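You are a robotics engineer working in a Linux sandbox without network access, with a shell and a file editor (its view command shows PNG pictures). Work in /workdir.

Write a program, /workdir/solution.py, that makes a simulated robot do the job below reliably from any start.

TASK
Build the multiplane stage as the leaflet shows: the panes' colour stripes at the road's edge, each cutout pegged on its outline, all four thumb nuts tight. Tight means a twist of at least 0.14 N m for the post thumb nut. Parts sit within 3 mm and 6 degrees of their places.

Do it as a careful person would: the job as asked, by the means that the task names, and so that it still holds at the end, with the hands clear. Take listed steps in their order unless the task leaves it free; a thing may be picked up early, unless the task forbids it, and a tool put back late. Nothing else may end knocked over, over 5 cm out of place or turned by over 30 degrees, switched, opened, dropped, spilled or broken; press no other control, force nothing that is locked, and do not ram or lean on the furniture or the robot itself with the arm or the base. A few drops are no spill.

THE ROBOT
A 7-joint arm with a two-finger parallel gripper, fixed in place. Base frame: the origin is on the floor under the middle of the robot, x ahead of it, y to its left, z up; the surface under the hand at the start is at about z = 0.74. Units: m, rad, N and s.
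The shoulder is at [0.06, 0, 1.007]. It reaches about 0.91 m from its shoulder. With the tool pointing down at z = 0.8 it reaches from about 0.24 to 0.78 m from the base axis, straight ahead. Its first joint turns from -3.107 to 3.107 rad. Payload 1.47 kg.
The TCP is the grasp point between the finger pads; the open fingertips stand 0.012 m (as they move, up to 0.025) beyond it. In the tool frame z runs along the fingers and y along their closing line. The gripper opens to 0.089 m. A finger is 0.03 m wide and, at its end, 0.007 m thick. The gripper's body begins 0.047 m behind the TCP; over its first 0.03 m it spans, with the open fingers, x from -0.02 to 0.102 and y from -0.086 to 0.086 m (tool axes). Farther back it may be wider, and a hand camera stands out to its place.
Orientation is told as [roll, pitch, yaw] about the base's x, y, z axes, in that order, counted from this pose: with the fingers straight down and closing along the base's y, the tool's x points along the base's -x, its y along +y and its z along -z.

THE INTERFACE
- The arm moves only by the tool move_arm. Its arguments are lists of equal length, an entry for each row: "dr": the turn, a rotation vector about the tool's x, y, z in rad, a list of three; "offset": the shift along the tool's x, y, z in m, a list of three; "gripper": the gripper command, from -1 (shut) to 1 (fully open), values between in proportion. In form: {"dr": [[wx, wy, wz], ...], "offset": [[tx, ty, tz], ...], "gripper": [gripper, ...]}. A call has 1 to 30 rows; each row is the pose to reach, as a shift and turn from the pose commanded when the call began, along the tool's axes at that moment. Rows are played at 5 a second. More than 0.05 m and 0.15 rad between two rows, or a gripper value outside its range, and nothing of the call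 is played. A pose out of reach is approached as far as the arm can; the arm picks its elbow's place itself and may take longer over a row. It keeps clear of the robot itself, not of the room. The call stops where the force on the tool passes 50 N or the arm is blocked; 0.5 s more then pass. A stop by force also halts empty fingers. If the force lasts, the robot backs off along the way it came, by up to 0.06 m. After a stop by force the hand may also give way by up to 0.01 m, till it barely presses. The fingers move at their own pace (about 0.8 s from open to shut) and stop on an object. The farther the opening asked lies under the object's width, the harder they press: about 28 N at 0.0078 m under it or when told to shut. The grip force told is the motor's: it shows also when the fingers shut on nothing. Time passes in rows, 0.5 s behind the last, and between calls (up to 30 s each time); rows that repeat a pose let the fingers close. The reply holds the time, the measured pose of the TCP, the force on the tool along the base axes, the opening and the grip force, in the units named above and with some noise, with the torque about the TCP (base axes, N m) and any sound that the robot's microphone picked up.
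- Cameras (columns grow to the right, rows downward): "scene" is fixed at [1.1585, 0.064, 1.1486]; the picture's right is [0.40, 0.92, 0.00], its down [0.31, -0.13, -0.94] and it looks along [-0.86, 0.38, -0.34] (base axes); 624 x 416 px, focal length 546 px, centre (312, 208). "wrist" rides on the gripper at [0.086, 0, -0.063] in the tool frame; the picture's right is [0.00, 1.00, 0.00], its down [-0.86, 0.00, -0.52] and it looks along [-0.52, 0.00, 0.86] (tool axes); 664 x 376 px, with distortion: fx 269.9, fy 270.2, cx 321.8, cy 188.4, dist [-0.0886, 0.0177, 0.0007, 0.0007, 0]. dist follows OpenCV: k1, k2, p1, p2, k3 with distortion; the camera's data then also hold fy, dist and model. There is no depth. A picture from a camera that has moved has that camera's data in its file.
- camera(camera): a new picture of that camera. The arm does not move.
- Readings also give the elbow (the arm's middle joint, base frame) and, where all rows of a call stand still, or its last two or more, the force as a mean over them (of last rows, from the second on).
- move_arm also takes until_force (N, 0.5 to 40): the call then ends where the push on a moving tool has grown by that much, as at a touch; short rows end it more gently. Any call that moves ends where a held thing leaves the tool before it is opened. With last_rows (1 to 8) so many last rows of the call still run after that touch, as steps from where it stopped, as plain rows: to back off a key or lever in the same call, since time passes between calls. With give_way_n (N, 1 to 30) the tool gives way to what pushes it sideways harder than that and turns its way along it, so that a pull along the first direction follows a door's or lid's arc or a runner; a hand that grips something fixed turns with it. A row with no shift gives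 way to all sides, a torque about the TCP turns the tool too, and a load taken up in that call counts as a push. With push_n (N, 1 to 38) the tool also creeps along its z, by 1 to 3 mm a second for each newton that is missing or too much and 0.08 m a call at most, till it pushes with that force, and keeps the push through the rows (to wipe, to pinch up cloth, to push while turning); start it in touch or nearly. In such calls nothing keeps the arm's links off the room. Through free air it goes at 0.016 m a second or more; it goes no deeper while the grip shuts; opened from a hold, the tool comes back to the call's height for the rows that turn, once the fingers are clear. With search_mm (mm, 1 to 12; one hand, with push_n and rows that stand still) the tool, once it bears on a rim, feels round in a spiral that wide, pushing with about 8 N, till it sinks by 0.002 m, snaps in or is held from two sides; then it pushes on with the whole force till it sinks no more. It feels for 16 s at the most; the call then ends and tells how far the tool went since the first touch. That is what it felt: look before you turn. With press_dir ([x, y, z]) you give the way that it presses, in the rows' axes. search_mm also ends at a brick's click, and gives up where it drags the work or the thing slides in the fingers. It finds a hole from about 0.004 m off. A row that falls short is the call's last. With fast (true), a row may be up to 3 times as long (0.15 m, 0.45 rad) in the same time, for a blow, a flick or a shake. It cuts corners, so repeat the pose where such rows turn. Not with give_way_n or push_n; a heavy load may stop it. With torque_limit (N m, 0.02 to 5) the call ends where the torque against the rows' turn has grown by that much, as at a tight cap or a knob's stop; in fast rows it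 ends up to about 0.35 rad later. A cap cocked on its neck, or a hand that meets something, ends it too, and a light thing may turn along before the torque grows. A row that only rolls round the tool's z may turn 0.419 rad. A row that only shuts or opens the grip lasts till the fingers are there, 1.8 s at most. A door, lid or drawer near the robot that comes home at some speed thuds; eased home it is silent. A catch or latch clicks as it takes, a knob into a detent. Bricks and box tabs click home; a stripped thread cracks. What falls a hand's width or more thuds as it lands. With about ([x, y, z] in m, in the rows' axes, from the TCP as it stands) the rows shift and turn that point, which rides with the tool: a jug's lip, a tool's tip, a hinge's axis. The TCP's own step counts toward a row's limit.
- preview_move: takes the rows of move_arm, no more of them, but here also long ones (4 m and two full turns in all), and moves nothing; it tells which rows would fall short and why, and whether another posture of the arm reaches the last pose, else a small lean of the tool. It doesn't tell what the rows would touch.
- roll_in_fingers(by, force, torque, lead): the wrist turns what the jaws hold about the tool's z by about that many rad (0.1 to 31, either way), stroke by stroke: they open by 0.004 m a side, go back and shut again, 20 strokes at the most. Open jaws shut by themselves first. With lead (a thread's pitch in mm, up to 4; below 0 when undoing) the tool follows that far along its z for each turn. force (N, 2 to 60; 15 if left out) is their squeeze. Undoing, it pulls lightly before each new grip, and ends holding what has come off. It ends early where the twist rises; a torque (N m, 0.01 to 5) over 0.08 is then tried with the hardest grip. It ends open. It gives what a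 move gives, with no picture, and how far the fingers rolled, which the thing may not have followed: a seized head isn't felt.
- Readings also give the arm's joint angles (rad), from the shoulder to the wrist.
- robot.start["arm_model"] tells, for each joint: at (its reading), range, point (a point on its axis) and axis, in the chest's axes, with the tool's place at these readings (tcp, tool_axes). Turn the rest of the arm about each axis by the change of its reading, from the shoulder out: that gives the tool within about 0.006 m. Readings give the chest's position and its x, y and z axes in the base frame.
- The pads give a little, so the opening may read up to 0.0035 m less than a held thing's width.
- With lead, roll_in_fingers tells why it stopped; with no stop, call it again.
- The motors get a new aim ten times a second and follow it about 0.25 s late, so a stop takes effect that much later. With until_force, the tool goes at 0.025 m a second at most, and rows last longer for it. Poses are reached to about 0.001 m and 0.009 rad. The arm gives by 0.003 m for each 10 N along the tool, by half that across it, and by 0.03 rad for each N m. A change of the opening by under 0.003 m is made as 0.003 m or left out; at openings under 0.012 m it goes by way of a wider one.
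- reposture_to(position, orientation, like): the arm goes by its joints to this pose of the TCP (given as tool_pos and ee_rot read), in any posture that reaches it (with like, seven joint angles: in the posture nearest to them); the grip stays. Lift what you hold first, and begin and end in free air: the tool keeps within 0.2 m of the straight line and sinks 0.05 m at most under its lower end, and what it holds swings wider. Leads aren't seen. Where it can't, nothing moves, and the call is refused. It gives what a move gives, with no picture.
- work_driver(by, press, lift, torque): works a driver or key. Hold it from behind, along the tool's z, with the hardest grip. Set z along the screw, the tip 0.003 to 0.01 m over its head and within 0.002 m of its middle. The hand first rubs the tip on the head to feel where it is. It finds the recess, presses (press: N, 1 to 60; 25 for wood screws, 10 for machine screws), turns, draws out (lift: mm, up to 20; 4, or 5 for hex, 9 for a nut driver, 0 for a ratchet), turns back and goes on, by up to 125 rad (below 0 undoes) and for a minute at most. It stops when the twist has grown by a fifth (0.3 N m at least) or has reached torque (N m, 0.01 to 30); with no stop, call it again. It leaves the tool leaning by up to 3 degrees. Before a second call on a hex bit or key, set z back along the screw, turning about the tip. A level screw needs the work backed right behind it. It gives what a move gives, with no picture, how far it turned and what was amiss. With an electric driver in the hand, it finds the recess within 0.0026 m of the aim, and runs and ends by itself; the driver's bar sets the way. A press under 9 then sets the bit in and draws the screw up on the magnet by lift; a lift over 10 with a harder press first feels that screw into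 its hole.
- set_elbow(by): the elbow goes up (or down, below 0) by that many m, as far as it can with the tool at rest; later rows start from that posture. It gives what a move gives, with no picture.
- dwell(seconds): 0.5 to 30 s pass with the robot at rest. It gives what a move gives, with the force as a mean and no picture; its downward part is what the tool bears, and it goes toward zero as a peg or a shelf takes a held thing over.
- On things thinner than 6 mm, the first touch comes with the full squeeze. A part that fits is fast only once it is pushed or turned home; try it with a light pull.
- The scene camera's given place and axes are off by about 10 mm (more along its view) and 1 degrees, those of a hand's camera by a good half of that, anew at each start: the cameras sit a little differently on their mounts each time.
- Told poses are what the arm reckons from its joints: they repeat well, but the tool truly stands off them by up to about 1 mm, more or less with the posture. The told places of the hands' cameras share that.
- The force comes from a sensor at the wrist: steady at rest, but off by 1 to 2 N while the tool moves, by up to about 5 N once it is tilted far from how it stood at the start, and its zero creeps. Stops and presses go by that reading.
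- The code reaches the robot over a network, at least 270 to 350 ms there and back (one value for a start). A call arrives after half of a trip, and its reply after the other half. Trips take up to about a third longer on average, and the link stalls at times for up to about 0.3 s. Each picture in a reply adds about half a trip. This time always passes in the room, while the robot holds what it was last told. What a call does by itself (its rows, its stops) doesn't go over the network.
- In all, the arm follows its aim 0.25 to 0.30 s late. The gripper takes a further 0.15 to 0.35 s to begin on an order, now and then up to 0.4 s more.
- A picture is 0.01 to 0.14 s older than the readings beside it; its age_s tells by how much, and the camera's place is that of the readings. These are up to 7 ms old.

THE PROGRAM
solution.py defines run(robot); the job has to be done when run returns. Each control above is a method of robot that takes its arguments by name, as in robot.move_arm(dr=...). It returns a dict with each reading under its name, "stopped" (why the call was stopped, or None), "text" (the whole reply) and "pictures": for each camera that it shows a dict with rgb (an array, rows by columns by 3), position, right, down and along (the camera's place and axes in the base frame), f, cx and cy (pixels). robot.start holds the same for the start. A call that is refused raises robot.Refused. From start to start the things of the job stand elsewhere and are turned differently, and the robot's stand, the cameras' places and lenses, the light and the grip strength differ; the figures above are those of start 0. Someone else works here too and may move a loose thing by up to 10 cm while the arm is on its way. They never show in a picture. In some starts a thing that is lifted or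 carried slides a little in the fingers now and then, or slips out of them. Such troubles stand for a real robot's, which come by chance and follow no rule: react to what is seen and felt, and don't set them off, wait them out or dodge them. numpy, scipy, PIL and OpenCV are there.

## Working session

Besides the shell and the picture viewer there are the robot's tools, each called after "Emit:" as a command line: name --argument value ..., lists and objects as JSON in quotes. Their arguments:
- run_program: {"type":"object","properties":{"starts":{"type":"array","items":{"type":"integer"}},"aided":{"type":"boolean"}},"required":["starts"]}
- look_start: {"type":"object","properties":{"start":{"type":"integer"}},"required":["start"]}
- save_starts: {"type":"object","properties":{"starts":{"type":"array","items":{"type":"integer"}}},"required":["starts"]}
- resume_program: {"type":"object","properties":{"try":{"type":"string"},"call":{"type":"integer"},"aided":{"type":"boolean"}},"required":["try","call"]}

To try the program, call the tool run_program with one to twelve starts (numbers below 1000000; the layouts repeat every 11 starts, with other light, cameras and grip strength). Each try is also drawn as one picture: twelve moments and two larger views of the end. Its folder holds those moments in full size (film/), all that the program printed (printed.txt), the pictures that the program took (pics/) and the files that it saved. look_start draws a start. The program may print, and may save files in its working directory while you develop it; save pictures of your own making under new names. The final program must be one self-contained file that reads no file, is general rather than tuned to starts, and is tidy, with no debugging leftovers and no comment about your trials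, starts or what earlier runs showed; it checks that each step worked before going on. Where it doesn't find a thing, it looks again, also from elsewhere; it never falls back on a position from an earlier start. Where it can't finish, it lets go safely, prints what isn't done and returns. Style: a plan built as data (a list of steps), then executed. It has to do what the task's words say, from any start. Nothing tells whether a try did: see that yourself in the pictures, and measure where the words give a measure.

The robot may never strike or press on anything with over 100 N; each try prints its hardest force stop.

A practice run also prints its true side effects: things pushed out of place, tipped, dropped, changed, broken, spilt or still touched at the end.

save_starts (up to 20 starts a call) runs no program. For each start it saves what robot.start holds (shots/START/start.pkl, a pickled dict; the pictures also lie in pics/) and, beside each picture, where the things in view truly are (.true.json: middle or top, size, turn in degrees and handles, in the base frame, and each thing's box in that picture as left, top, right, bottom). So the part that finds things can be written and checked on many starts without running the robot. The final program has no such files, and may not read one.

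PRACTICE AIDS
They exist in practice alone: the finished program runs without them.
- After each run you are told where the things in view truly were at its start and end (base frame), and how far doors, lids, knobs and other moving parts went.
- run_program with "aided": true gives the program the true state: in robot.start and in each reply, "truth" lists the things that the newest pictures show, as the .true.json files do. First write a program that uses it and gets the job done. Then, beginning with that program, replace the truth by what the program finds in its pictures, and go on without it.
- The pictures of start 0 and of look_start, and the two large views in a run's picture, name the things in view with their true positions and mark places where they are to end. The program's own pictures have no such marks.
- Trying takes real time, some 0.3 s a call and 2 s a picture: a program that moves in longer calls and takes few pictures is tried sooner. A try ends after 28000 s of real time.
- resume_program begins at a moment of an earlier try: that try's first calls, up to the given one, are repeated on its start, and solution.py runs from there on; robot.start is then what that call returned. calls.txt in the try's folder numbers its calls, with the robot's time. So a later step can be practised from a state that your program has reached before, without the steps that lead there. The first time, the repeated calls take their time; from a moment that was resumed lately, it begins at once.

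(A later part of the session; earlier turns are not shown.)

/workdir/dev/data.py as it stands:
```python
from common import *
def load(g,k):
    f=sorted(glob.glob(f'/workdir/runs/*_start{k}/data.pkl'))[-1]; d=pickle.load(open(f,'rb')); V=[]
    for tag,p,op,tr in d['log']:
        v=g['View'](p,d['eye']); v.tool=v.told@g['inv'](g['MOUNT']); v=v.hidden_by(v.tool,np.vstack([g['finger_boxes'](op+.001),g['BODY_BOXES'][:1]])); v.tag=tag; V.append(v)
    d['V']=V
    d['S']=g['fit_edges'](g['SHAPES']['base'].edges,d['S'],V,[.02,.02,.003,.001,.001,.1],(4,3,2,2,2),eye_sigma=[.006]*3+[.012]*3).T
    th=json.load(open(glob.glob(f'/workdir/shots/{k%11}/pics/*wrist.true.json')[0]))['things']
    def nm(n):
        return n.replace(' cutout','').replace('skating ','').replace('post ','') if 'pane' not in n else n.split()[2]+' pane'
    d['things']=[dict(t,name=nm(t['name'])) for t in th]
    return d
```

```bash
cd /workdir; cat src/40_world.py src/50_grips.py
```

```text
# ---------------------------------------------------------------- what stands where

STAGE_Z = MAT_Z + PLATE_THICKNESS * MM
BLOCK_HEIGHT = 8 * MM
LEAFLET_FOOT, LEAFLET_LEAN = 0.115, 62 * DEG
ROOM, LEAST_ROOM = 6 * MM, 1.5 * MM


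def wide_areas(mask, opening):
    """A chart's mask without its thin and small patches."""
    labels = ndimage.label(ndimage.binary_opening(mask, iterations=opening))[0]
    return (labels > 0) & (np.bincount(labels.ravel())[labels] > 800)


class Part:
    """A part of the kit. `seat` is its place on the stage once it is built in."""

    def __init__(self, shape, T, seat=None):
        self.shape, self.T, self.seat = shape, T, seat
        self.pegs_known, self.needs_room = not shape.hides_pegs, False

    @property
    def points(self):
        return apply(self.T, self.shape.body)


class World:
    """The stage, the parts and the ground, as they were last seen; where which grips have failed, and
    where a close look has lately shown that a part is not."""

    def __init__(self, stage):
        self.stage, self.parts, self.failures, self.refuted = stage, [], [], deque(maxlen=9)
        self.ground, self.mat, self.bare = np.zeros((0, 3)), None, None

    @property
    def built(self):
        return [part for part in self.parts if part.seat is not None]

    @property
    def loose(self):
        return [part for part in self.parts if part.seat is None]

    @property
    def missing(self):
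        return Counter(SHAPES[step.part] for step in PLAN) - Counter(part.shape for part in self.parts)

    @property
    def clear_height(self):
        """The height at which the hand and its load pass over everything."""
        return max([STAGE_Z + POST_HEIGHT * MM] + [apply(part.T, part.shape.hull)[:, 2].max() for part in self.loose]) + 0.03

    def besides(self, part):
        return [other for other in self.parts if other is not part]

    def move_stage(self, stage):
        self.stage = stage
        for part in self.built:
            part.T = stage @ part.seat

    def chart_ground(self, search):
        """Maps the table, the mat, and the wooden blocks on which panes and cutouts wait."""
        chart = search.chart(MAT_Z)
        green = wide_areas(chart.layer("mat") > 100, 3)
        cells = np.argwhere(green)[:, ::-1]
        if len(cells) < 5000:
            raise Trouble("the mat was not found")
        outline = np.rint(cv2.boxPoints(cv2.minAreaRect(cells.astype(np.float32)))).astype(np.int32)
        mat = cv2.fillConvexPoly(np.zeros(green.shape, np.uint8), outline, 1) > 0
        xy = chart.points[..., :2]
        solid = [part.points[:, :2] for part in self.parts if part.shape.kind != "pane"]
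        covered = cKDTree(np.vstack(solid + [apply(self.stage, SHAPES["base"].body)[:, :2]])).query(xy)[0] < 5 * MM
        wood = search.chart(MAT_Z + BLOCK_HEIGHT).layer("wood") > 80
        blocks = ndimage.binary_opening(wood & ndimage.binary_erosion(mat, iterations=4) & ~covered, np.ones((2, 2)))
        self.ground = np.dstack([xy, np.where(mat, MAT_Z, TABLE_Z) + blocks * BLOCK_HEIGHT]).reshape(-1, 3)
        self.mat = cKDTree(xy[ndimage.binary_erosion(mat, iterations=2)])
        self.bare = cKDTree(xy[mat | wide_areas(search.chart(TABLE_Z).layer("wood") > 30, 1)])

    def on_mat(self, points):
        return self.mat.query(points[:, :2], distance_upper_bound=CELL)[0] < CELL

    def block(self, T, shape):
        """Notes that something stands where the shape would lie at this pose."""
        self.ground = np.vstack([self.ground, apply(raised(T, 0.01), shape.body)])

    def grounds(self, shape, anywhere):
        """The heights of what a loose part is likely to lie on, or may lie on at all."""
        grounds = [MAT_Z + BLOCK_HEIGHT] if shape.kind == "pane" else [MAT_Z + MM, TABLE_Z + MM]
        if anywhere:
            grounds += [MAT_Z + 0.013, MAT_Z + 0.03] + sorted({part.T[2, 3].round(2) for part in self.built})[-3:]
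            grounds += [self.stage[2, 3] + POST_HEIGHT * MM] * (shape.kind != "cutout")
        return grounds

    def height_of(self, shape, T):
        """How far a shape at this pose is over the mat or the table."""
        points = apply(T, shape.body)
        return (points[:, 2] - np.where(self.on_mat(points), MAT_Z, TABLE_Z)).min()

    def settled(self, shape, T):
        """A fitted pose without its noise, and not sunk into the ground."""
        T = resting(shape, T)
        return raised(T, np.clip(-self.height_of(shape, T), 0, 2 * MM))

    def may_be_printed(self, shape, T):
        """Whether a shape at this pose would lie where the leaflet may be, and not in the midst of the bare table."""
        if self.intrusion(T, shape.bounds) <= (5 * MM if shape.kind == "cutout" else 2 * shape.radius):
            return False
        ring = circle(*shape.middle(T)[:2], shape.radius + 0.01, count=16)
        return self.height_of(shape, T) > 5 * MM or np.mean(self.bare.query(ring, distance_upper_bound=CELL)[0] < CELL) < 0.6

    def could_lie(self, shape, T, others):
        """Whether a part could lie at this pose among the others: not sunk, not afloat, and not in the leaflet."""
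        height = self.height_of(shape, T)
        if height < -6 * MM or self.may_be_printed(shape, T) or overlaps(shape, T, others):
            return False
        if height < BLOCK_HEIGHT + 5 * MM:
            return True
        things = np.vstack([apply(self.stage, SHAPES["base"].body)] + [part.points for part in others])
        return gap_to(T, shape.bounds + [[-3 * MM], [3 * MM]], things) < ROOM

    def is_perched(self, part):
        """Whether a part lies on the stage's base or on another part."""
        points = part.points
        under = np.vstack([apply(self.stage, SHAPES["base"].body)] + [other.points for other in self.besides(part)])
        under = under[under[:, 2] < points[:, 2].mean()]
        return np.mean(cKDTree(under[:, :2]).query(points[:, :2])[0] < 2.5 * MM) > 0.1

    def after(self, steps):
        """The world as it will be when these steps are done."""
        world, names = copy.copy(self), [step.part for step in steps]
        world.parts = self.built + [part for part in self.loose
                                    if names.count(part.shape.name) < sum(other.shape is part.shape for other in self.loose)]
        for step in steps:
            world.parts.append(Part(SHAPES[step.part], self.stage @ seat_of(step), seat_of(step)))
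        return world

    def intrusion(self, T, boxes=BODY_BOXES):
        """How far boxes that ride with the pose reach into the room where the leaflet may lean."""
        wall = self.stage @ pose((0, LEAFLET_FOOT, 0), (LEAFLET_LEAN, 0, 0))
        return max(0.0, -lowest(inv(wall) @ T, boxes))

    def obstacles(self, near, without=None):
        """Points on all that stands about a place."""
        points = [self.ground[np.abs(self.ground[:, :2] - near[:2]).max(1) < 0.15],
                  apply(self.stage, SHAPES["base"].body)] + [part.points for part in self.besides(without)]
        points = np.vstack(points)
        return points[np.linalg.norm(points[:, :2] - near[:2], axis=1) < 0.36]


def gap_to(T, boxes, points):
    """How near boxes that ride with the pose come to the points, up to ROOM."""
    local = apply(inv(T), points[points[:, 2] > lowest(T, boxes) - ROOM])
    local = local[((local > boxes[:, 0].min(0) - ROOM) & (local < boxes[:, 1].max(0) + ROOM)).all(1), None]
    outside = np.maximum(boxes[:, 0] - local, local - boxes[:, 1])
    return np.linalg.norm(np.maximum(outside, 0), axis=2).min(initial=ROOM)


def hand_gap(poses, opening, points, under):
    """How near the hand comes to the points at any of the poses. What stays so far under the fingers doesn't count for them."""
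    fingers, gap = finger_boxes(opening), ROOM
    for T in poses:
        gap = min(gap, gap_to(T, fingers, points[points[:, 2] > lowest(T, fingers) - under]), gap_to(T, BODY_BOXES, points))
        if gap == 0:
            break
    return gap


# ---------------------------------------------------------------- choosing grips

RELEASE_GAP, STANDOFF, DEEPEST_DROP, NEIGHBOURHOOD = 7 * MM, 0.04, 7 * MM, 0.05
EASY, UNTURNED, UNDER_WAY, DISC_TIP, STEEPEST = 5.0, 20.0, 0.1, 21 * DEG, 66.5 * DEG
Way = namedtuple("Way", "grasp flip lean depth gap shift skew roll level", defaults=[0, 0, False])


class Grip:
    """A way to take a part that lies face up at T. `tool` is the tool's pose for it, `opening` that
    of the fingers on their way in, and `holds` are the poses that the part may then have in the
    tool: skewed fingers turn it into line as they shut."""

    way_in = lift = UP

    def __init__(self, way, T):
        grasp, lean, roll = way.grasp, way.lean, way.roll
        self.way, self.width = way, grasp.width
        self.opening = grasp.width / np.cos(way.skew) + 0.034 * abs(np.tan(way.skew)) + way.depth * abs(np.sin(roll)) + way.gap
        from_corner = min(FINGER_WIDTH / 2, 0.3 * way.depth / max(abs(np.sin(lean)), 1e-6))
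        contact = np.array([np.sign(lean) * (from_corner - FINGER_WIDTH / 2) + way.shift, 0, tip_reach(grasp.width)])
        sunk = (way.depth - (from_corner + np.sign(lean) * way.shift) * abs(np.sin(lean))
                - (grasp.width / 2 + 7 * MM) * abs(np.sin(roll)))
        frame = flat(*(apply(T, grasp.point) - apply(flat(0, 0, 0, yaw_of(T)), grasp.point)), yaw_of(T)) if way.level else T
        yaw = grasp.angle + (way.flip - 0.5) * np.pi
        self.tool, *aligned = (frame @ pose(grasp.point - sunk * UP - axes @ contact, axes) for axes in (
            tool_axes(yaw + way.skew, lean, roll), tool_axes(yaw, lean, roll), tool_axes(yaw, lean)))
        self.holds = [inv(tool) @ T for tool in aligned[:2 if roll else 1]]

    def lying(self, part, hold):
        """How the part is to be set down on the plane z = 0. A cutout stays tipped as it is, and a
        disc is tipped so that it falls over its pegs and shows their line."""
        shape = part.shape
        if shape.hides_pegs:
            line = 0 if part.pegs_known else np.arctan2(hold[1, 1], hold[1, 0])
            return shape.lying(slanted([DISC_TIP / DEG], [line / DEG - 90])[0])
        return shape.lying(-part.T[2, :3] if shape.kind == "cutout" else -UP)


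class TurningGrip(Grip):
    """A way to take a part by a handle, however it lies, so as to set it down nearer to face up."""

    def __init__(self, way, T):
        handle = way.grasp
        closing = T[:3, :3] @ handle.axis * (1 - 2 * way.flip)
        axes = tool_axes(np.arctan2(-closing[0], closing[1]), way.lean, np.arcsin(closing[2]))
        self.way, self.width, self.opening = way, handle.width, handle.width + way.gap
        self.tool = pose(apply(T, handle.point) - axes @ (way.shift, 0, tip_reach(handle.width) - way.depth), axes)
        self.holds = [inv(self.tool) @ T]

    def best_rest(self, shape, T, hold):
        """The cheapest (cost, direction that points down, drop) with which to let go of what was taken from T."""
        costs, downs = map(np.array, zip(*shape.rests, (UNTURNED, -T[2, :3])))
        present = costs[downs @ -T[2, :3] > np.cos(0.2)].min()
        costs = np.where((costs > present - 1) & (costs > 4), UNTURNED, costs)
        in_tool = downs @ hold[:3, :3].T
        hand = (hand_boxes(self.width + RELEASE_GAP) * in_tool[:, None, None]).max(2).sum(2).max(1)
        drops = np.maximum(hand + 1.7 * MM - (in_tool @ apply(hold, shape.hull).T).max(1), 0)
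        leans = np.arccos(np.clip(in_tool[:, 2], -1, 1))
        costs = costs + drops / (2.5 * MM) + (leans / (50 * DEG)) ** 2 + 50 * ((drops > DEEPEST_DROP) | (leans > STEEPEST))
        return costs.min(), downs[costs.argmin()], drops[costs.argmin()]

    def lying(self, part, hold):
        _, down, drop = self.best_rest(part.shape, part.T, hold)
        return raised(part.shape.lying(down), drop)


def grip_for(way, T):
    return (TurningGrip if isinstance(way.grasp, Handle) else Grip)(way, T)


@cache
def ways_to_grip(shape, fetching):
    """The ways to grip a shape that lies face up, as (cost, way). A part that is only fetched to a
    better place may be taken more steeply and askew."""
    leans = {"riser": [0, 10, 20, 30], "pane": [0, 10, 20], "cutout": [0, 10, 20, 30, 40], "nut": [0, 2, 4, 6, 8, 11]}[shape.kind]
    depths = {1.0: 0, 0.68: 3.0 if shape.kind == "pane" else 1.5}
    shifts, skews, rolls, levels = [0], [0], [0], [False]
    if fetching:
        leans = [0, 10, 20, 30, 40, 47, 54, 60]
        if shape.kind == "nut":
            depths, shifts = {1.4: 0, 1.0: 0.3}, [0, 8, -8]
        elif shape.kind == "pane":
            skews = [0, 10, -10, 20, -20]
        elif shape.kind == "riser":
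            depths, skews, rolls = {1.2: 0, 1.0: 0.5, 0.7: 1.5, 0.53: 2.5}, [0, 15, -15, 30, -30, 45, -45], [0, 10, -10, 20, -20]
        else:
            depths, levels = {2.0: 0.5, 1.6: 0.5, 1.3: 0.5, 1.0: 0, 0.72: 1.5}, [False, True]
    ways = []
    for grasp, flip, lean, depth, gap, shift, skew, roll, level in itertools.product(
            shape.grasps, (0, 1), leans + [-lean for lean in leans[1:5]], depths, (12, 7), shifts, skews, rolls, levels):
        cost = (grasp.cost / (3 if fetching else 1) + abs(lean) / 12 + (lean / 40) ** 2 + 0.2 * (lean < 0) + depths[depth]
                + 0.1 * (gap < 12) + abs(shift) / 8 + abs(skew) * shape.radius / 0.9 + abs(roll) / 3 + level * (1 + 3 * (depth < 1.2)))
        if not (shift and lean or depth < 1 and (skew or roll)):
            ways.append((cost, Way(grasp, flip, lean * DEG, grasp.depth * depth, gap * MM, shift * MM, skew * DEG, roll * DEG, level)))
    return ways


def ways_to_turn(shape, T):
    """The ways to grip a shape at T by its handles, as (cost, way). Steep fingers touch it with a corner of their pads."""
    ways = []
    for handle in shape.handles:
        slope = abs(T[2, :3] @ handle.axis)
        for flip, lean, depth, shift in itertools.product((0, 1), (0, 15, 30, 40, 50, 58, 65, -15, -28, -37), (14, 9, 5, 3, 1.5),
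                                                          (0, 6, -6, 10, -10, 12.5, -12.5)) if slope < 0.67 else []:
            grip = TurningGrip(Way(handle, flip, lean * DEG, depth * MM, 12 * MM, shift * MM), T)
            if lowest(grip.tool, finger_boxes(grip.width)) > TABLE_Z:
                cost = handle.cost + 2 * slope + (lean / 50) ** 2 + 4.5 / depth + (shift / 11) ** 2 + grip.best_rest(shape, T, grip.holds[0])[0]
                ways += [(cost, grip.way), (cost + 0.1, grip.way._replace(gap=7 * MM))] * int(cost < 50)
    return ways


class Site:
    """The surroundings of a place, with what it costs to work there. Plans keep the whole of
    their margins; work under way may use up most of them."""

    def __init__(self, world, part, T, margin=1.0):
        self.world, self.part, self.shape, self.T, self.margin, self.known = world, part, part.shape, T, margin, {}

    @cached_property
    def others(self):
        return self.world.obstacles(self.T[:3, 3], self.part)

    @cached_property
    def everything(self):
        return np.vstack([self.others, apply(self.T, self.shape.body)])

    @cached_property
    def overhead(self):
        return self.others[self.others[:, 2] > apply(self.T, self.shape.hull)[:, 2].max() + 8 * MM]

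    def gap(self, poses, opening, points):
        return hand_gap(poses, opening, points, 1.2 * MM * self.margin)

    def crowding(self, gap):
        return np.inf if gap < LEAST_ROOM * self.margin else 4 * (1 - gap / ROOM) ** 2 + (1 - gap / ROOM)

    def strain(self, tool):
        """The cost of a tool pose near the end of the arm's range, or near the leaflet."""
        spare, twist = wrist_pose(tool)
        if spare < 3 * MM * self.margin or abs(twist) > 2.85 - 0.3 * self.margin or -tool[2, 2] < np.cos(STEEPEST) - 0.1 * (1 - self.margin):
            return np.inf
        swing = 2.5 * np.clip(wrist_swing(tool) - 1.2, 0, 1) if spare > 0.06 else 0
        return max(0, 1 - spare / 0.015) + max(0, abs(twist) - 2.0) + 0.05 * abs(twist) + swing + 200 * self.world.intrusion(tool)

    def taking(self, grip):
        """The cost of taking the part with a grip; also settles its way in and the direction of its lift."""
        tool, back = grip.tool, -grip.tool[:3, 2]

        def entering(direction):
            return self.crowding(self.gap([nudged(tool, by * direction) for by in (0, 0.01, 0.025, STANDOFF)], grip.opening, self.everything))

        def lifting(direction):
            shifts = [6 * MM * UP + by * direction for by in (0, 0.015, 0.03, 0.05, 0.08)]
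            return self.crowding(min(
                self.gap([tool] + [nudged(tool, shift) for shift in shifts], grip.width, self.others),
                self.gap([nudged(tool, STANDOFF * grip.way_in + by * direction) for by in (0.02, 0.045)], grip.opening, self.others),
                *(gap_to(nudged(self.T, shift), self.shape.bounds, self.overhead) for shift in shifts)))

        cost = self.strain(tool)
        if cost == np.inf or self.crowding(self.gap([tool], grip.opening, self.everything)) == np.inf:
            return np.inf
        if grip.way.skew and gap_to(tool @ grip.holds[0], self.shape.bounds + [[3 * MM], [-3 * MM]], self.others) == 0:
            return np.inf
        extra, _, grip.way_in = min((entering(way) + 0.3 * k, k, way) for k, way in enumerate((back, upward(tool))))
        more, _, grip.lift = min((lifting(way), k, way) for k, way in enumerate((UP, back)))
        return cost + extra + more

    def lowering(self, tool, width, entry):
        """The cost of lowering the tool to a pose from over the entry height, and of opening it there."""
        key = (np.round(tool, 3) + 0.0).tobytes()
            cost = self.strain(tool) + self.strain(raised(tool, entry + 5 * MM))
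            if cost < np.inf:
                way_down = [raised(tool, by) for by in (0, 0.008, 0.02, 0.035, 0.055)]
                cost += self.crowding(min(self.gap(way_down, width + RELEASE_GAP, self.others), self.gap([tool], width, self.others)))
            self.known[key] = cost

    def seating(self, hold, width, entry):
        """The cheapest (cost, yaw) at which the part, held at `hold`, goes into its seat here."""
        folds = self.shape.folds or 24
        return min((self.lowering(self.T @ flat(0, 0, 0, yaw) @ inv(hold), width, entry), yaw)
                   for yaw in 2 * np.pi * np.arange(folds) / folds)


def choose_grip(world, part, step=None, T=None, limit=np.inf, seat=None):
    """The cheapest (cost, grip) that takes a part from T to its seat for the step; without a step,
    one that only fetches or turns it."""
    site, best = Site(world, part, part.T if T is None else T), (limit, None)
    seat = seat or step and Site(world, part, world.stage @ seat_of(step))
    ways = ways_to_grip(part.shape, step is None) if tilt_of(site.T) < FALLEN else []
    if step is None and tilt_of(site.T) > 0.45:
        ways = ways + ways_to_turn(part.shape, site.T)
    if step and part.shape.kind == "nut":
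        needed = max(0, 4 * MM - wrist_pose(raised(seat.T, 0.032) @ pose(turn=FINGERS_DOWN))[0]) / HAND_LENGTH
        ways = [(cost, way) for cost, way in ways if abs(way.lean) < needed + 2 * DEG * bool(needed) + 1e-6]
    for cost, way in sorted(ways, key=lambda way: way[0]):
        if cost >= best[0]:
            break
        cost += sum(0.7 + 2.5 * (failed.flip == way.flip and abs(failed.lean - way.lean) < 0.2) for place, failed in world.failures
                    if failed.grasp is way.grasp and np.linalg.norm(place - site.T[:3, 3]) < 0.02)
        grip = grip_for(way, site.T)
        cost += site.taking(grip)
        if step and cost < best[0]:
            cost += seat.seating(grip.holds[0], grip.width, entry_of(step))[0]
        if cost < best[0]:
            best = cost, grip
    return best


def resting_places(world, part, lying):
    """Poses at which a part could be set down for a new grip: a pane on the tips of the posts,
    beside its holes, and other parts on the open mat, with more room if they may fall over."""
    shape = part.shape
    if shape.kind == "pane":
        return [world.stage @ flat(x, 0, POST_HEIGHT * MM + shape.height, yaw) for yaw in (0, np.pi) for x in (-0.012, 0.012)]
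    lying, unsteady = nudged(lying, -shape.middle(lying) * (1, 1, 0)), tilt_of(part.T) > FALLEN
    things = [world.ground[world.ground[:, 2] > MAT_Z + MM], apply(world.stage, SHAPES["base"].body)]
    things += [world.ground[world.ground[:, 2] < MAT_Z - MM]] * int(unsteady) + [other.points for other in world.besides(part)]
    things, places = cKDTree(np.vstack(things)[:, :2]), []
    middles = world.mat.data[::11]
    for other in world.loose:
        if other.needs_room and other is not part:
            middles = middles[cKDTree(other.points[:, :2]).query(middles)[0] > NEIGHBOURHOOD + shape.radius]
    for middle in middles[things.query(middles)[0] > 17 * MM]:
        for turn in np.arange(0, 360 / (shape.folds or 360) if abs(lying[2, 2]) > 0.99 else 360, 45) * DEG:
            T = flat(*middle, MAT_Z, yaw_of(world.stage) + turn) @ lying
            footprint = apply(T, shape.body[::7])
            room = things.query(footprint[:, :2])[0].min()
            if room > 7 * MM and world.on_mat(footprint).all():
                places.append((np.linalg.norm(middle - world.stage[:2, 3]) - 12 * min(room, 0.045 if unsteady else 0.025), T))
    return [T for _, T in sorted(places, key=lambda place: place[0])]


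def landed(shape, T):
    """About how a part comes to lie that is let go at T."""
    if (0.6 if shape.kind == "cutout" else 0.1) < tilt_of(T) < 1.25:
        return flat(*shape.middle(T)[:2], MAT_Z + shape.height, yaw_of(T))
    return resting(shape, T)


def choose_rest(world, part, grip, hold, step, later):
    """Where to set down a part that is held at `hold`, so that in the world `later` it can be taken
    to its seat or, failing that, be turned further."""
    seat, best, passed = Site(later, part, later.stage @ seat_of(step)), (np.inf, None), []
    for T in resting_places(world, part, grip.lying(part, hold)):
        if any(np.linalg.norm(T[:3, 3] - other[:3, 3]) < 0.025 and np.abs(T - other).max() < 0.3 for other in passed):
            continue
        cost, yaw = Site(world, part, T).seating(hold, grip.width, 0)
        if cost < EASY:
            passed.append(T)
            T = T @ flat(0, 0, 0, yaw)
            then = landed(part.shape, T)
            if tilt_of(then) < FALLEN:
                cost, patience = cost + choose_grip(later, part, step, then, min(best[0], 2 * EASY), seat)[0], 6
            else:
                cost, patience = cost + choose_grip(world, part, None, then, UNTURNED)[0], 0.7
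            best = min(best, (cost, T), key=lambda place: place[0])
            if best[0] < 1 + len(passed) / patience or len(passed) > 60:
                break
    return best[1]
```

```bash
cd /workdir; cat src/60_scout.py
```

```text
# ---------------------------------------------------------------- getting about and looking

# Rounds of places on the stage to look at, each with the hand's turn; the later ones only when a part is missing.
SURVEY = [([(0, .03), (-.27, .03), (-.28, -.12), (-.05, -.12), (.17, -.12), (.39, -.12), (.29, .03)], -90),
          ([(.45, 0), (.4, -.2), (.13, -.2), (.1, .02), (-.1, .02), (-.13, -.2), (-.4, -.2), (-.45, 0)], -130)]
WATCHED_MIDDLE, WATCHED_SIZE, SLANT = flat(0, -0.07, 0), (1.25, 0.6), -15 * DEG
# How a load may have slid between the pads: mm sideways and down, then its turn in their plane and about the way up.
SLIDES = [(0, 0, 0, 0), (0, 4, 0, 0), (0, 8, 0, 0), (0, 0, 0.12, 0), (0, 0, -0.12, 0), (0, 3, 0.3, 0), (0, 3, -0.3, 0)]
STRAYS = [(4, 0, 0, 0), (-4, 0, 0, 0), (0, 0, 0, 0.14), (0, 0, 0, -0.14)]


class Scout:
    """Takes the hand about over the table, and keeps the world as its camera sees it."""

    def __init__(self, robot):
        self.arm, self.world = Arm(robot), World(None)
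        self.held = self.hold = self.gripped = None

    def headroom(self, T):
        """How far the hand and its load are, at a tool pose, over the height at which they clear everything."""
        low = lowest(T, hand_boxes(self.arm.width))
        return (min(low, lowest(T @ self.hold, self.held.shape.bounds)) if self.held else low) - self.world.clear_height

    def aloft(self, T, direction=UP):
        return drawn_in(nudged(T, direction * max(0, -self.headroom(T)) / max(direction[2], 0.4)))

    def check_load(self, stop=None):
        """Notes it when the load has left the fingers."""
        if self.held and stop:
            self.arm.wait()
        if self.held and self.arm.opening < 3 * MM:
            part, self.held = self.held, None
            self.lose(part, "slipped out of the fingers")

    def lose(self, part, how):
        self.world.parts.remove(part)
        raise Trouble(f"the {part.shape.name} {how}")

    def go(self, *goals, **options):
        stop = self.arm.move(*goals, **options)
        self.check_load(stop)
        if stop:
            raise (Rethink if stop == FELL_SHORT else Trouble)(stop)

    def rise(self, direction=UP, step=0.025):
        if self.headroom(self.arm.aim) < -3 * MM:
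            self.go(self.aloft(self.arm.aim, direction), step=step)

    def travel(self, goal):
        """Goes up, over everything, and down to the goal."""
        self.rise()
        over = self.aloft(goal)
        for last_try in (False, True):
            try:
                self.go(*map(self.aloft, between(self.arm.aim, over, self.hold[:3, 3] if self.held else (0, 0, 0))), step=0.048)
                break
            except Rethink:
                if last_try:
                    raise
            finally:
                self.arm.straighten()
        if np.linalg.norm(difference(self.arm.aim, goal)) > 1.5 * MM:
            self.go(goal, step=0.02)

    def look_from(self, T):
        """A view from this tool pose, or from as near to it as the arm gets."""
        with suppress(Rethink):
            self.travel(T)
        return self.arm.look()

    def look_at(self, point, yaw, distance=0.3, lean=20 * DEG):
        return self.look_from(self.aloft(overlook(point, yaw, lean, distance)))

    def look_closely(self, shape, T, yaw):
        """A slanting view of a shape that may lie at T, from as near as the things about it allow."""
        point, boxes = shape.middle(T), hand_boxes(self.arm.width) + [[-0.015], [0.015]]
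        things = np.vstack([self.world.obstacles(point), apply(raised(T, 0.01), shape.body)])
        for distance in np.arange(0.14 + shape.radius, 0.4, 0.02):
            tool = overlook(point, yaw, SLANT, distance)
            if self.headroom(tool) > 0 or not self.world.intrusion(tool, boxes) and all(
                    gap_to(raised(tool, by), boxes, things) == ROOM for by in (0, 0.03, 0.06)):
                return self.look_from(tool)
        return self.look_at(point, yaw)

    def open_sides(self, point):
        """The hand's yaws from which what is built doesn't hide a point; all of them, if there are few such."""
        yaws = bearing(point) - np.arange(60, 301, 30) * DEG
        stack = cKDTree(np.vstack([apply(self.world.stage, SHAPES["base"].body)] + [part.points for part in self.world.built]))
        sights = [np.linspace(point, apply(overlook(point, yaw, SLANT, 0.2), MOUNT[:3, 3]), 50)[4:] for yaw in yaws]
        clear = np.array([stack.query(sight)[0].min() > 5 * MM for sight in sights])
        return yaws[clear] if clear.sum() > 2 else yaws

    def masked(self, view, parts, without=None):
        """The view without what the load and these parts hide."""
        if self.held and self.held is not without:
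            view = view.hidden_by(view.tool @ self.hold, self.held.shape.boxes)
        for part in parts:
            if part is not without and part is not self.held:
                view = view.hidden_by(part.T, part.shape.boxes)
        return view

    def find_stage(self):
        """Finds the stage's base, first where the pictures at hand show it and then all round."""
        base, arm = SHAPES["base"], self.arm
        hints = [place for view in (View(arm.robot.start["pictures"]["scene"]), arm.first_view)
                 for place in Search([view], flat(*view.on_level(view.centre, STAGE_Z)), (1.2, 1.2)).find(base, -UP, MAT_Z, 1)]
        places = [T[:3, 3] for _, T in sorted(hints, key=lambda place: -place[0])]
        places += [apply(flat(*SHOULDER[:2], STAGE_Z, angle * DEG), (0.55, 0, 0)) for angle in (80, 40, 0, -40, -80, -120, 120)]
        for place in places:
            view = self.look_at(place, bearing(place) - np.pi)
            for score, T in Search([view], flat(*place), (0.8, 0.8)).find(base, -UP, MAT_Z, 1):
                log("stage hint", score, T)
                if score > 0.28:
                    views = [self.look_at(T[:3, 3], bearing(T[:3, 3]) + turn * DEG, 0.23, lean * DEG)
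                             for turn, lean in ((90, 20), (135, -10), (225, -10), (270, 20))]
                    if self.calibrate(T, views + [view], (16, 16, 12, 12, 8, 6, 4, 3, 2, 2, 2)):
                        return views
        raise Trouble("the stage's base was not found")

    def calibrate(self, T, views, reaches):
        """Fits the base, and with it the camera's mount; tells whether that worked."""
        fit = fit_edges(SHAPES["base"].edges, T, views, (0.02, 0.02, 3 * MM, 0.001, 0.001, 0.1), reaches,
                        eye_sigma=[6 * MM] * 3 + [0.012] * 3)
        log("calibrate", fit.score, fit.T, difference(self.arm.eye, np.eye(4)) * 1000)
        if fit.score > DOUBTFUL:
            self.world.move_stage(fit.T)
        else:
            self.arm.eye[:] = np.eye(4)
        return fit.score > DOUBTFUL

    def look_round(self, places, turn):
        stage = self.world.stage
        return [self.look_at(apply(stage, (x, y, 0)), yaw_of(stage) + turn * DEG) for x, y in places]

    def first_survey(self):
        """Finds the stage, sets the camera's mount and brightness right, and finds the parts."""
        self.arm.roll_to(0)
        close_views = self.find_stage()
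        views = self.look_round(*SURVEY[0])
        if not self.calibrate(self.world.stage, close_views + views, (4, 3, 2, 2, 2)):
            raise Trouble("the stage's base was lost from sight")
        chart = Chart(views, self.world.stage @ flat(0, -0.065, MAT_Z - STAGE_Z), (0.66, 0.27))
        self.arm.gain = float(sum(PALETTE["mat"][0]) / np.median(chart.colours[chart.shown], axis=0).sum())
        for view in views:
            view.image = view.image * self.arm.gain
        self.find_parts(views, tidy=True)

    def survey(self):
        """Finds the stage again, sees which loose parts still lie where they did, and finds the others."""
        views = self.look_round(*SURVEY[0])
        self.relocate_stage(views)
        for part in self.world.loose:
            near = [self.masked(view, self.world.parts, part) for view in best_views(views, part.T[:3, 3], 3)]
            fit = sighting(part.shape, part.T, near, (2 * MM, 2 * MM, MM, 0.03, 0.03, 0.04), (4, 3, 2, 2))
            if fit.merit > DOUBTFUL or fit.score > CLEAR:
                part.T = self.world.settled(part.shape, fit.T)
            elif fit.count > 10:
                log("gone", part.shape.name, fit.merit, fit.score)
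                self.world.parts.remove(part)
        self.find_parts(views, tidy=False)

    def find_parts(self, views, tidy):
        """Picks the missing parts out of the views, and looks from elsewhere for those that aren't in them."""
        world = self.world
        for places, turn in [([], 0)] + SURVEY[1:]:
            views = views + self.look_round(places, turn)
            search = Search([self.masked(view, world.built) for view in views], world.stage @ WATCHED_MIDDLE, WATCHED_SIZE)
            world.chart_ground(search)
            for shape in sorted(world.missing, key=lambda shape: -shape.radius):
                self.hunt(search, shape, tidy and not places)
            if not world.missing:
                break
        log("missing", [shape.name for shape in world.missing])
        world.chart_ground(search)

    def hunt(self, search, shape, tidy):
        """Adds the missing parts of a shape to the world. On a tidy table they lie face up, and a
        clear fit is enough; otherwise each likely place is looked at closely."""
        world, doubtful, looks = self.world, [], 0

        def is_free(T):
            return world.could_lie(shape, T, world.parts) and not overlaps(shape, T, [part for part in world.refuted if part.shape is shape])

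        for fit in candidates(search, shape, shape.face_up if tidy else shape.downs, world.grounds(shape, not tidy), is_free):
            log("found", shape.name, fit.merit, inv(world.stage) @ fit.T)
            plain = tidy and fit.merit > CLEAR - 0.08 and (shape.kind == "cutout" or tilt_of(fit.T) < 0.2)
            seen = fit if plain else self.inspect(shape, fit.T)
            if seen and (plain or seen.merit > CLEAR):
                world.parts.append(Part(shape, world.settled(shape, seen.T)))
            else:
                world.refuted.append(Part(shape, fit.T))
                looks, doubtful = looks + 1, doubtful + [(seen, world.refuted[-1])] * bool(seen)
            if not world.missing[shape] or looks == 3:
                break
        for seen, guess in sorted(doubtful, key=lambda pair: 0.08 * (world.height_of(shape, pair[0].T) > 0.013) - pair[0].merit):
            if world.missing[shape] and not overlaps(shape, seen.T, world.parts):
                world.parts.append(Part(shape, world.settled(shape, seen.T)))
                world.refuted.remove(guess)

    def inspect(self, shape, guess, without=None):
        """Looks from three sides at a part that may lie any way up about the guess; returns its fit, or None."""
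        world, middle, others = self.world, shape.middle(guess), self.world.besides(without)
        yaws = self.open_sides(middle)
        yaws = sorted([yaws[0], yaws[len(yaws) // 2], yaws[-1]], reverse=wrist_pose(self.arm.aim)[1] < 0)
        views = [self.masked(self.look_closely(shape, guess, yaw), others) for yaw in yaws]
        search = Search(views, flat(*middle), [2 * shape.radius + 0.13] * 2)
        fit = scrutinise(search, shape, guess, world.grounds(shape, True), lambda T: world.could_lie(shape, T, others))
        log("INSPECT", shape.name, *([fit.merit, fit.score, marks_seen(shape, fit.T, views), inv(world.stage) @ fit.T] if fit else []))
        return fit if fit and fit.merit > DOUBTFUL else None

    def fit_stage(self, T, views, sigma, reaches):
        """Fits the base near T, through what is built on it."""
        built = [Part(part.shape, T @ part.seat) for part in self.world.built]
        return fit_edges(SHAPES["base"].edges, T, [self.masked(view, built) for view in views],
                         (sigma, sigma, 0.3 * MM, 0.001, 0.001, 5 * sigma), reaches)

    def follow_stage(self, view):
        """Takes up a small shift of the stage. Where its base hardly shows, the topmost parts have to be in their places."""
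        world = self.world
        fit = self.fit_stage(world.stage, [view], 1.5 * MM, (4, 3, 2, 2))
        log("stage", fit.score, fit.count, difference(fit.T, world.stage) * 1000)
        if fit.score > 0.3:
            world.move_stage(fit.T)
        elif not any(fit_edges(part.shape.edges, part.T, [self.masked(view, [])], (MM,) * 3 + (0.005,) * 3, (3, 2, 2)).score > 0.45
                     for part in sorted(world.built, key=lambda part: part.seat[2, 3])[-3:]):
            raise Trouble("the stage isn't where it was")

    def relocate_stage(self, views):
        """Finds the stage again, wherever it may have been pushed."""
        stage = self.world.stage
        guesses = [stage] + [T for _, T in Search(views, stage, (0.55, 0.55)).find(SHAPES["base"], -UP, MAT_Z, 3)]
        views = best_views(views, stage[:3, 3], 4)
        fits = [self.fit_stage(self.fit_stage(T, views, 8 * MM, (8, 6, 4, 3)).T, views, 2 * MM, (3, 2, 2)) for T in guesses]
        fit = max(fits, key=lambda fit: fit.score)
        log("relocate", [round(fit.score, 2) for fit in fits], difference(fit.T, stage) * 1000)
        if fit.score < 0.3:
            raise Trouble("the stage was lost from sight")
        self.world.move_stage(fit.T)

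    def refit(self, part, views):
        """Fits a loose part in close views. It has to lie about where it was thought to, in the newest too."""
        shape, views = part.shape, [self.masked(view, self.world.parts, part) for view in views]
        fit = sighting(shape, part.T, views, (3 * MM, 3 * MM, 1.5 * MM, 0.04, 0.04, 0.05))
        if fit.count < 10:
            return
        if fit.merit < CLEAR:
            log("refit first", fit.merit, fit.score)
            loose = max([examine(shape, part.T, views, 12)] + [sighting(shape, fit.T @ twin, views) for twin in shape.twins],
                        key=lambda fit: fit.merit)
            fit = loose if loose.merit > fit.merit + 0.15 else fit
        newest = fit_edges(shape.edges, fit.T, views[-1:], (0.5 * MM,) * 3 + (0.005,) * 3, (2, 2))
        log("refit", shape.name, fit.merit, fit.score, newest.score, difference(fit.T, part.T) * 1000, "tilt", tilt_of(fit.T) / DEG)
        if fit.merit < DOUBTFUL and fit.score < 0.45 or newest.count > 10 and newest.score < 0.28:
            self.lose(part, "isn't where it was")
        part.T = self.world.settled(shape, fit.T)

    def refit_hold(self, view, askew=False):
        """Fits the load in the fingers. Its distance from the camera is hard to tell, so it is taken to sit as
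        it was gripped, or to have slid straight down, unless it was gripped askew or isn't seen so.
        The hand's shadow spoils the colours, so only the edges count."""
        tool, up = view.tool, upward(view.tool)
        axes = np.c_[np.cross(tool[:3, 1], up), tool[:3, 1], up]
        pads = pose(apply(tool, (0, 0, tip_reach(self.arm.opening) - 4 * MM)), axes)
        gripped = [tool @ hold for hold in self.gripped]
        slides, strays = ([pads @ pose((x * MM, 0, -z * MM), (0, *turn)) @ inv(pads) @ gripped[0] for x, z, *turn in moves]
                          for moves in (SLIDES, STRAYS))

        def best(guesses, shifts, turns, reaches=(10, 8, 6, 4, 3, 2, 2)):
            fits = [fit_edges(self.held.shape.edges, T, [view], np.r_[np.array(shifts) * MM, turns], reaches, axes=axes) for T in guesses]
            return max(fits, key=lambda fit: fit.score * min(1, fit.count / 15))

        fit = kept = best(gripped, (0.6, 0.6, 0.8), (0.012, 0.02, 0.012), (5, 4, 3, 2, 2))
        slid = best(slides[:1] if kept.score > 0.7 else slides, (0.6, 0.8, 4), (0.03, 0.15, 0.02))
        log("hold", kept.score, difference(inv(tool) @ kept.T, self.gripped[0]) * 1000, "slid", slid.score, difference(inv(tool) @ slid.T, self.gripped[0]) * 1000)
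        fit = slid if slid.score > fit.score + 0.1 else fit
        if askew or fit.score < 0.5:
            moved = best(slides + strays + gripped[1:], (4, 1.5, 4), (0.04, 0.15, 0.06))
            log("moved", moved.score, difference(inv(tool) @ moved.T, self.gripped[0]) * 1000)
            fit = moved if moved.score > fit.score + (0.1 if askew else 0.2) else fit
        self.hold = inv(tool) @ fit.T if fit.score > 0.2 else self.gripped[0]
        if fit is not kept or len(self.gripped) > 1:
            self.gripped = [self.hold]
```

```bash
cd /workdir; sleep 200; tail -n 12 tmp/mock_a.txt | cut -c1-220; echo ------; tail -n 12 tmp/mock_b.txt | cut -c1-220; cat dev/build.py; pgrep -fa mock.py
```

```text
L 7 seed 2 The stage is built and its four nuts are tight.
t 1686 cpu 151 troubles ['the thumb nut slipped out of the fingers', 'the house slipped out of the fingers', 'the house slipped out of the fingers', 'the low riser slipped out of the fingers']
   drops 4 hits {}
------
L 10 seed 5 The stage is built and its four nuts are tight.
t 1483 cpu 151 troubles ['the sun slipped out of the fingers', 'the low riser slipped out of the fingers']
   drops 2 hits {}
import glob,sys,re
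t=''.join(open(f).read() for f in sorted(glob.glob('/workdir/src/*.py')))
if len(sys.argv)>1:
    t+=open('/workdir/dev/devlog.py').read()+''.join(open(f).read() for f in sys.argv[2:])
else:
    t='\n'.join(l for l in t.split('\n') if not re.match(r'\s*log\(',l) and not l.endswith('# dev'))
compile(t,'s','exec'); open('/workdir/solution.py','w').write(t); print(t.count('\n'),'lines')
```

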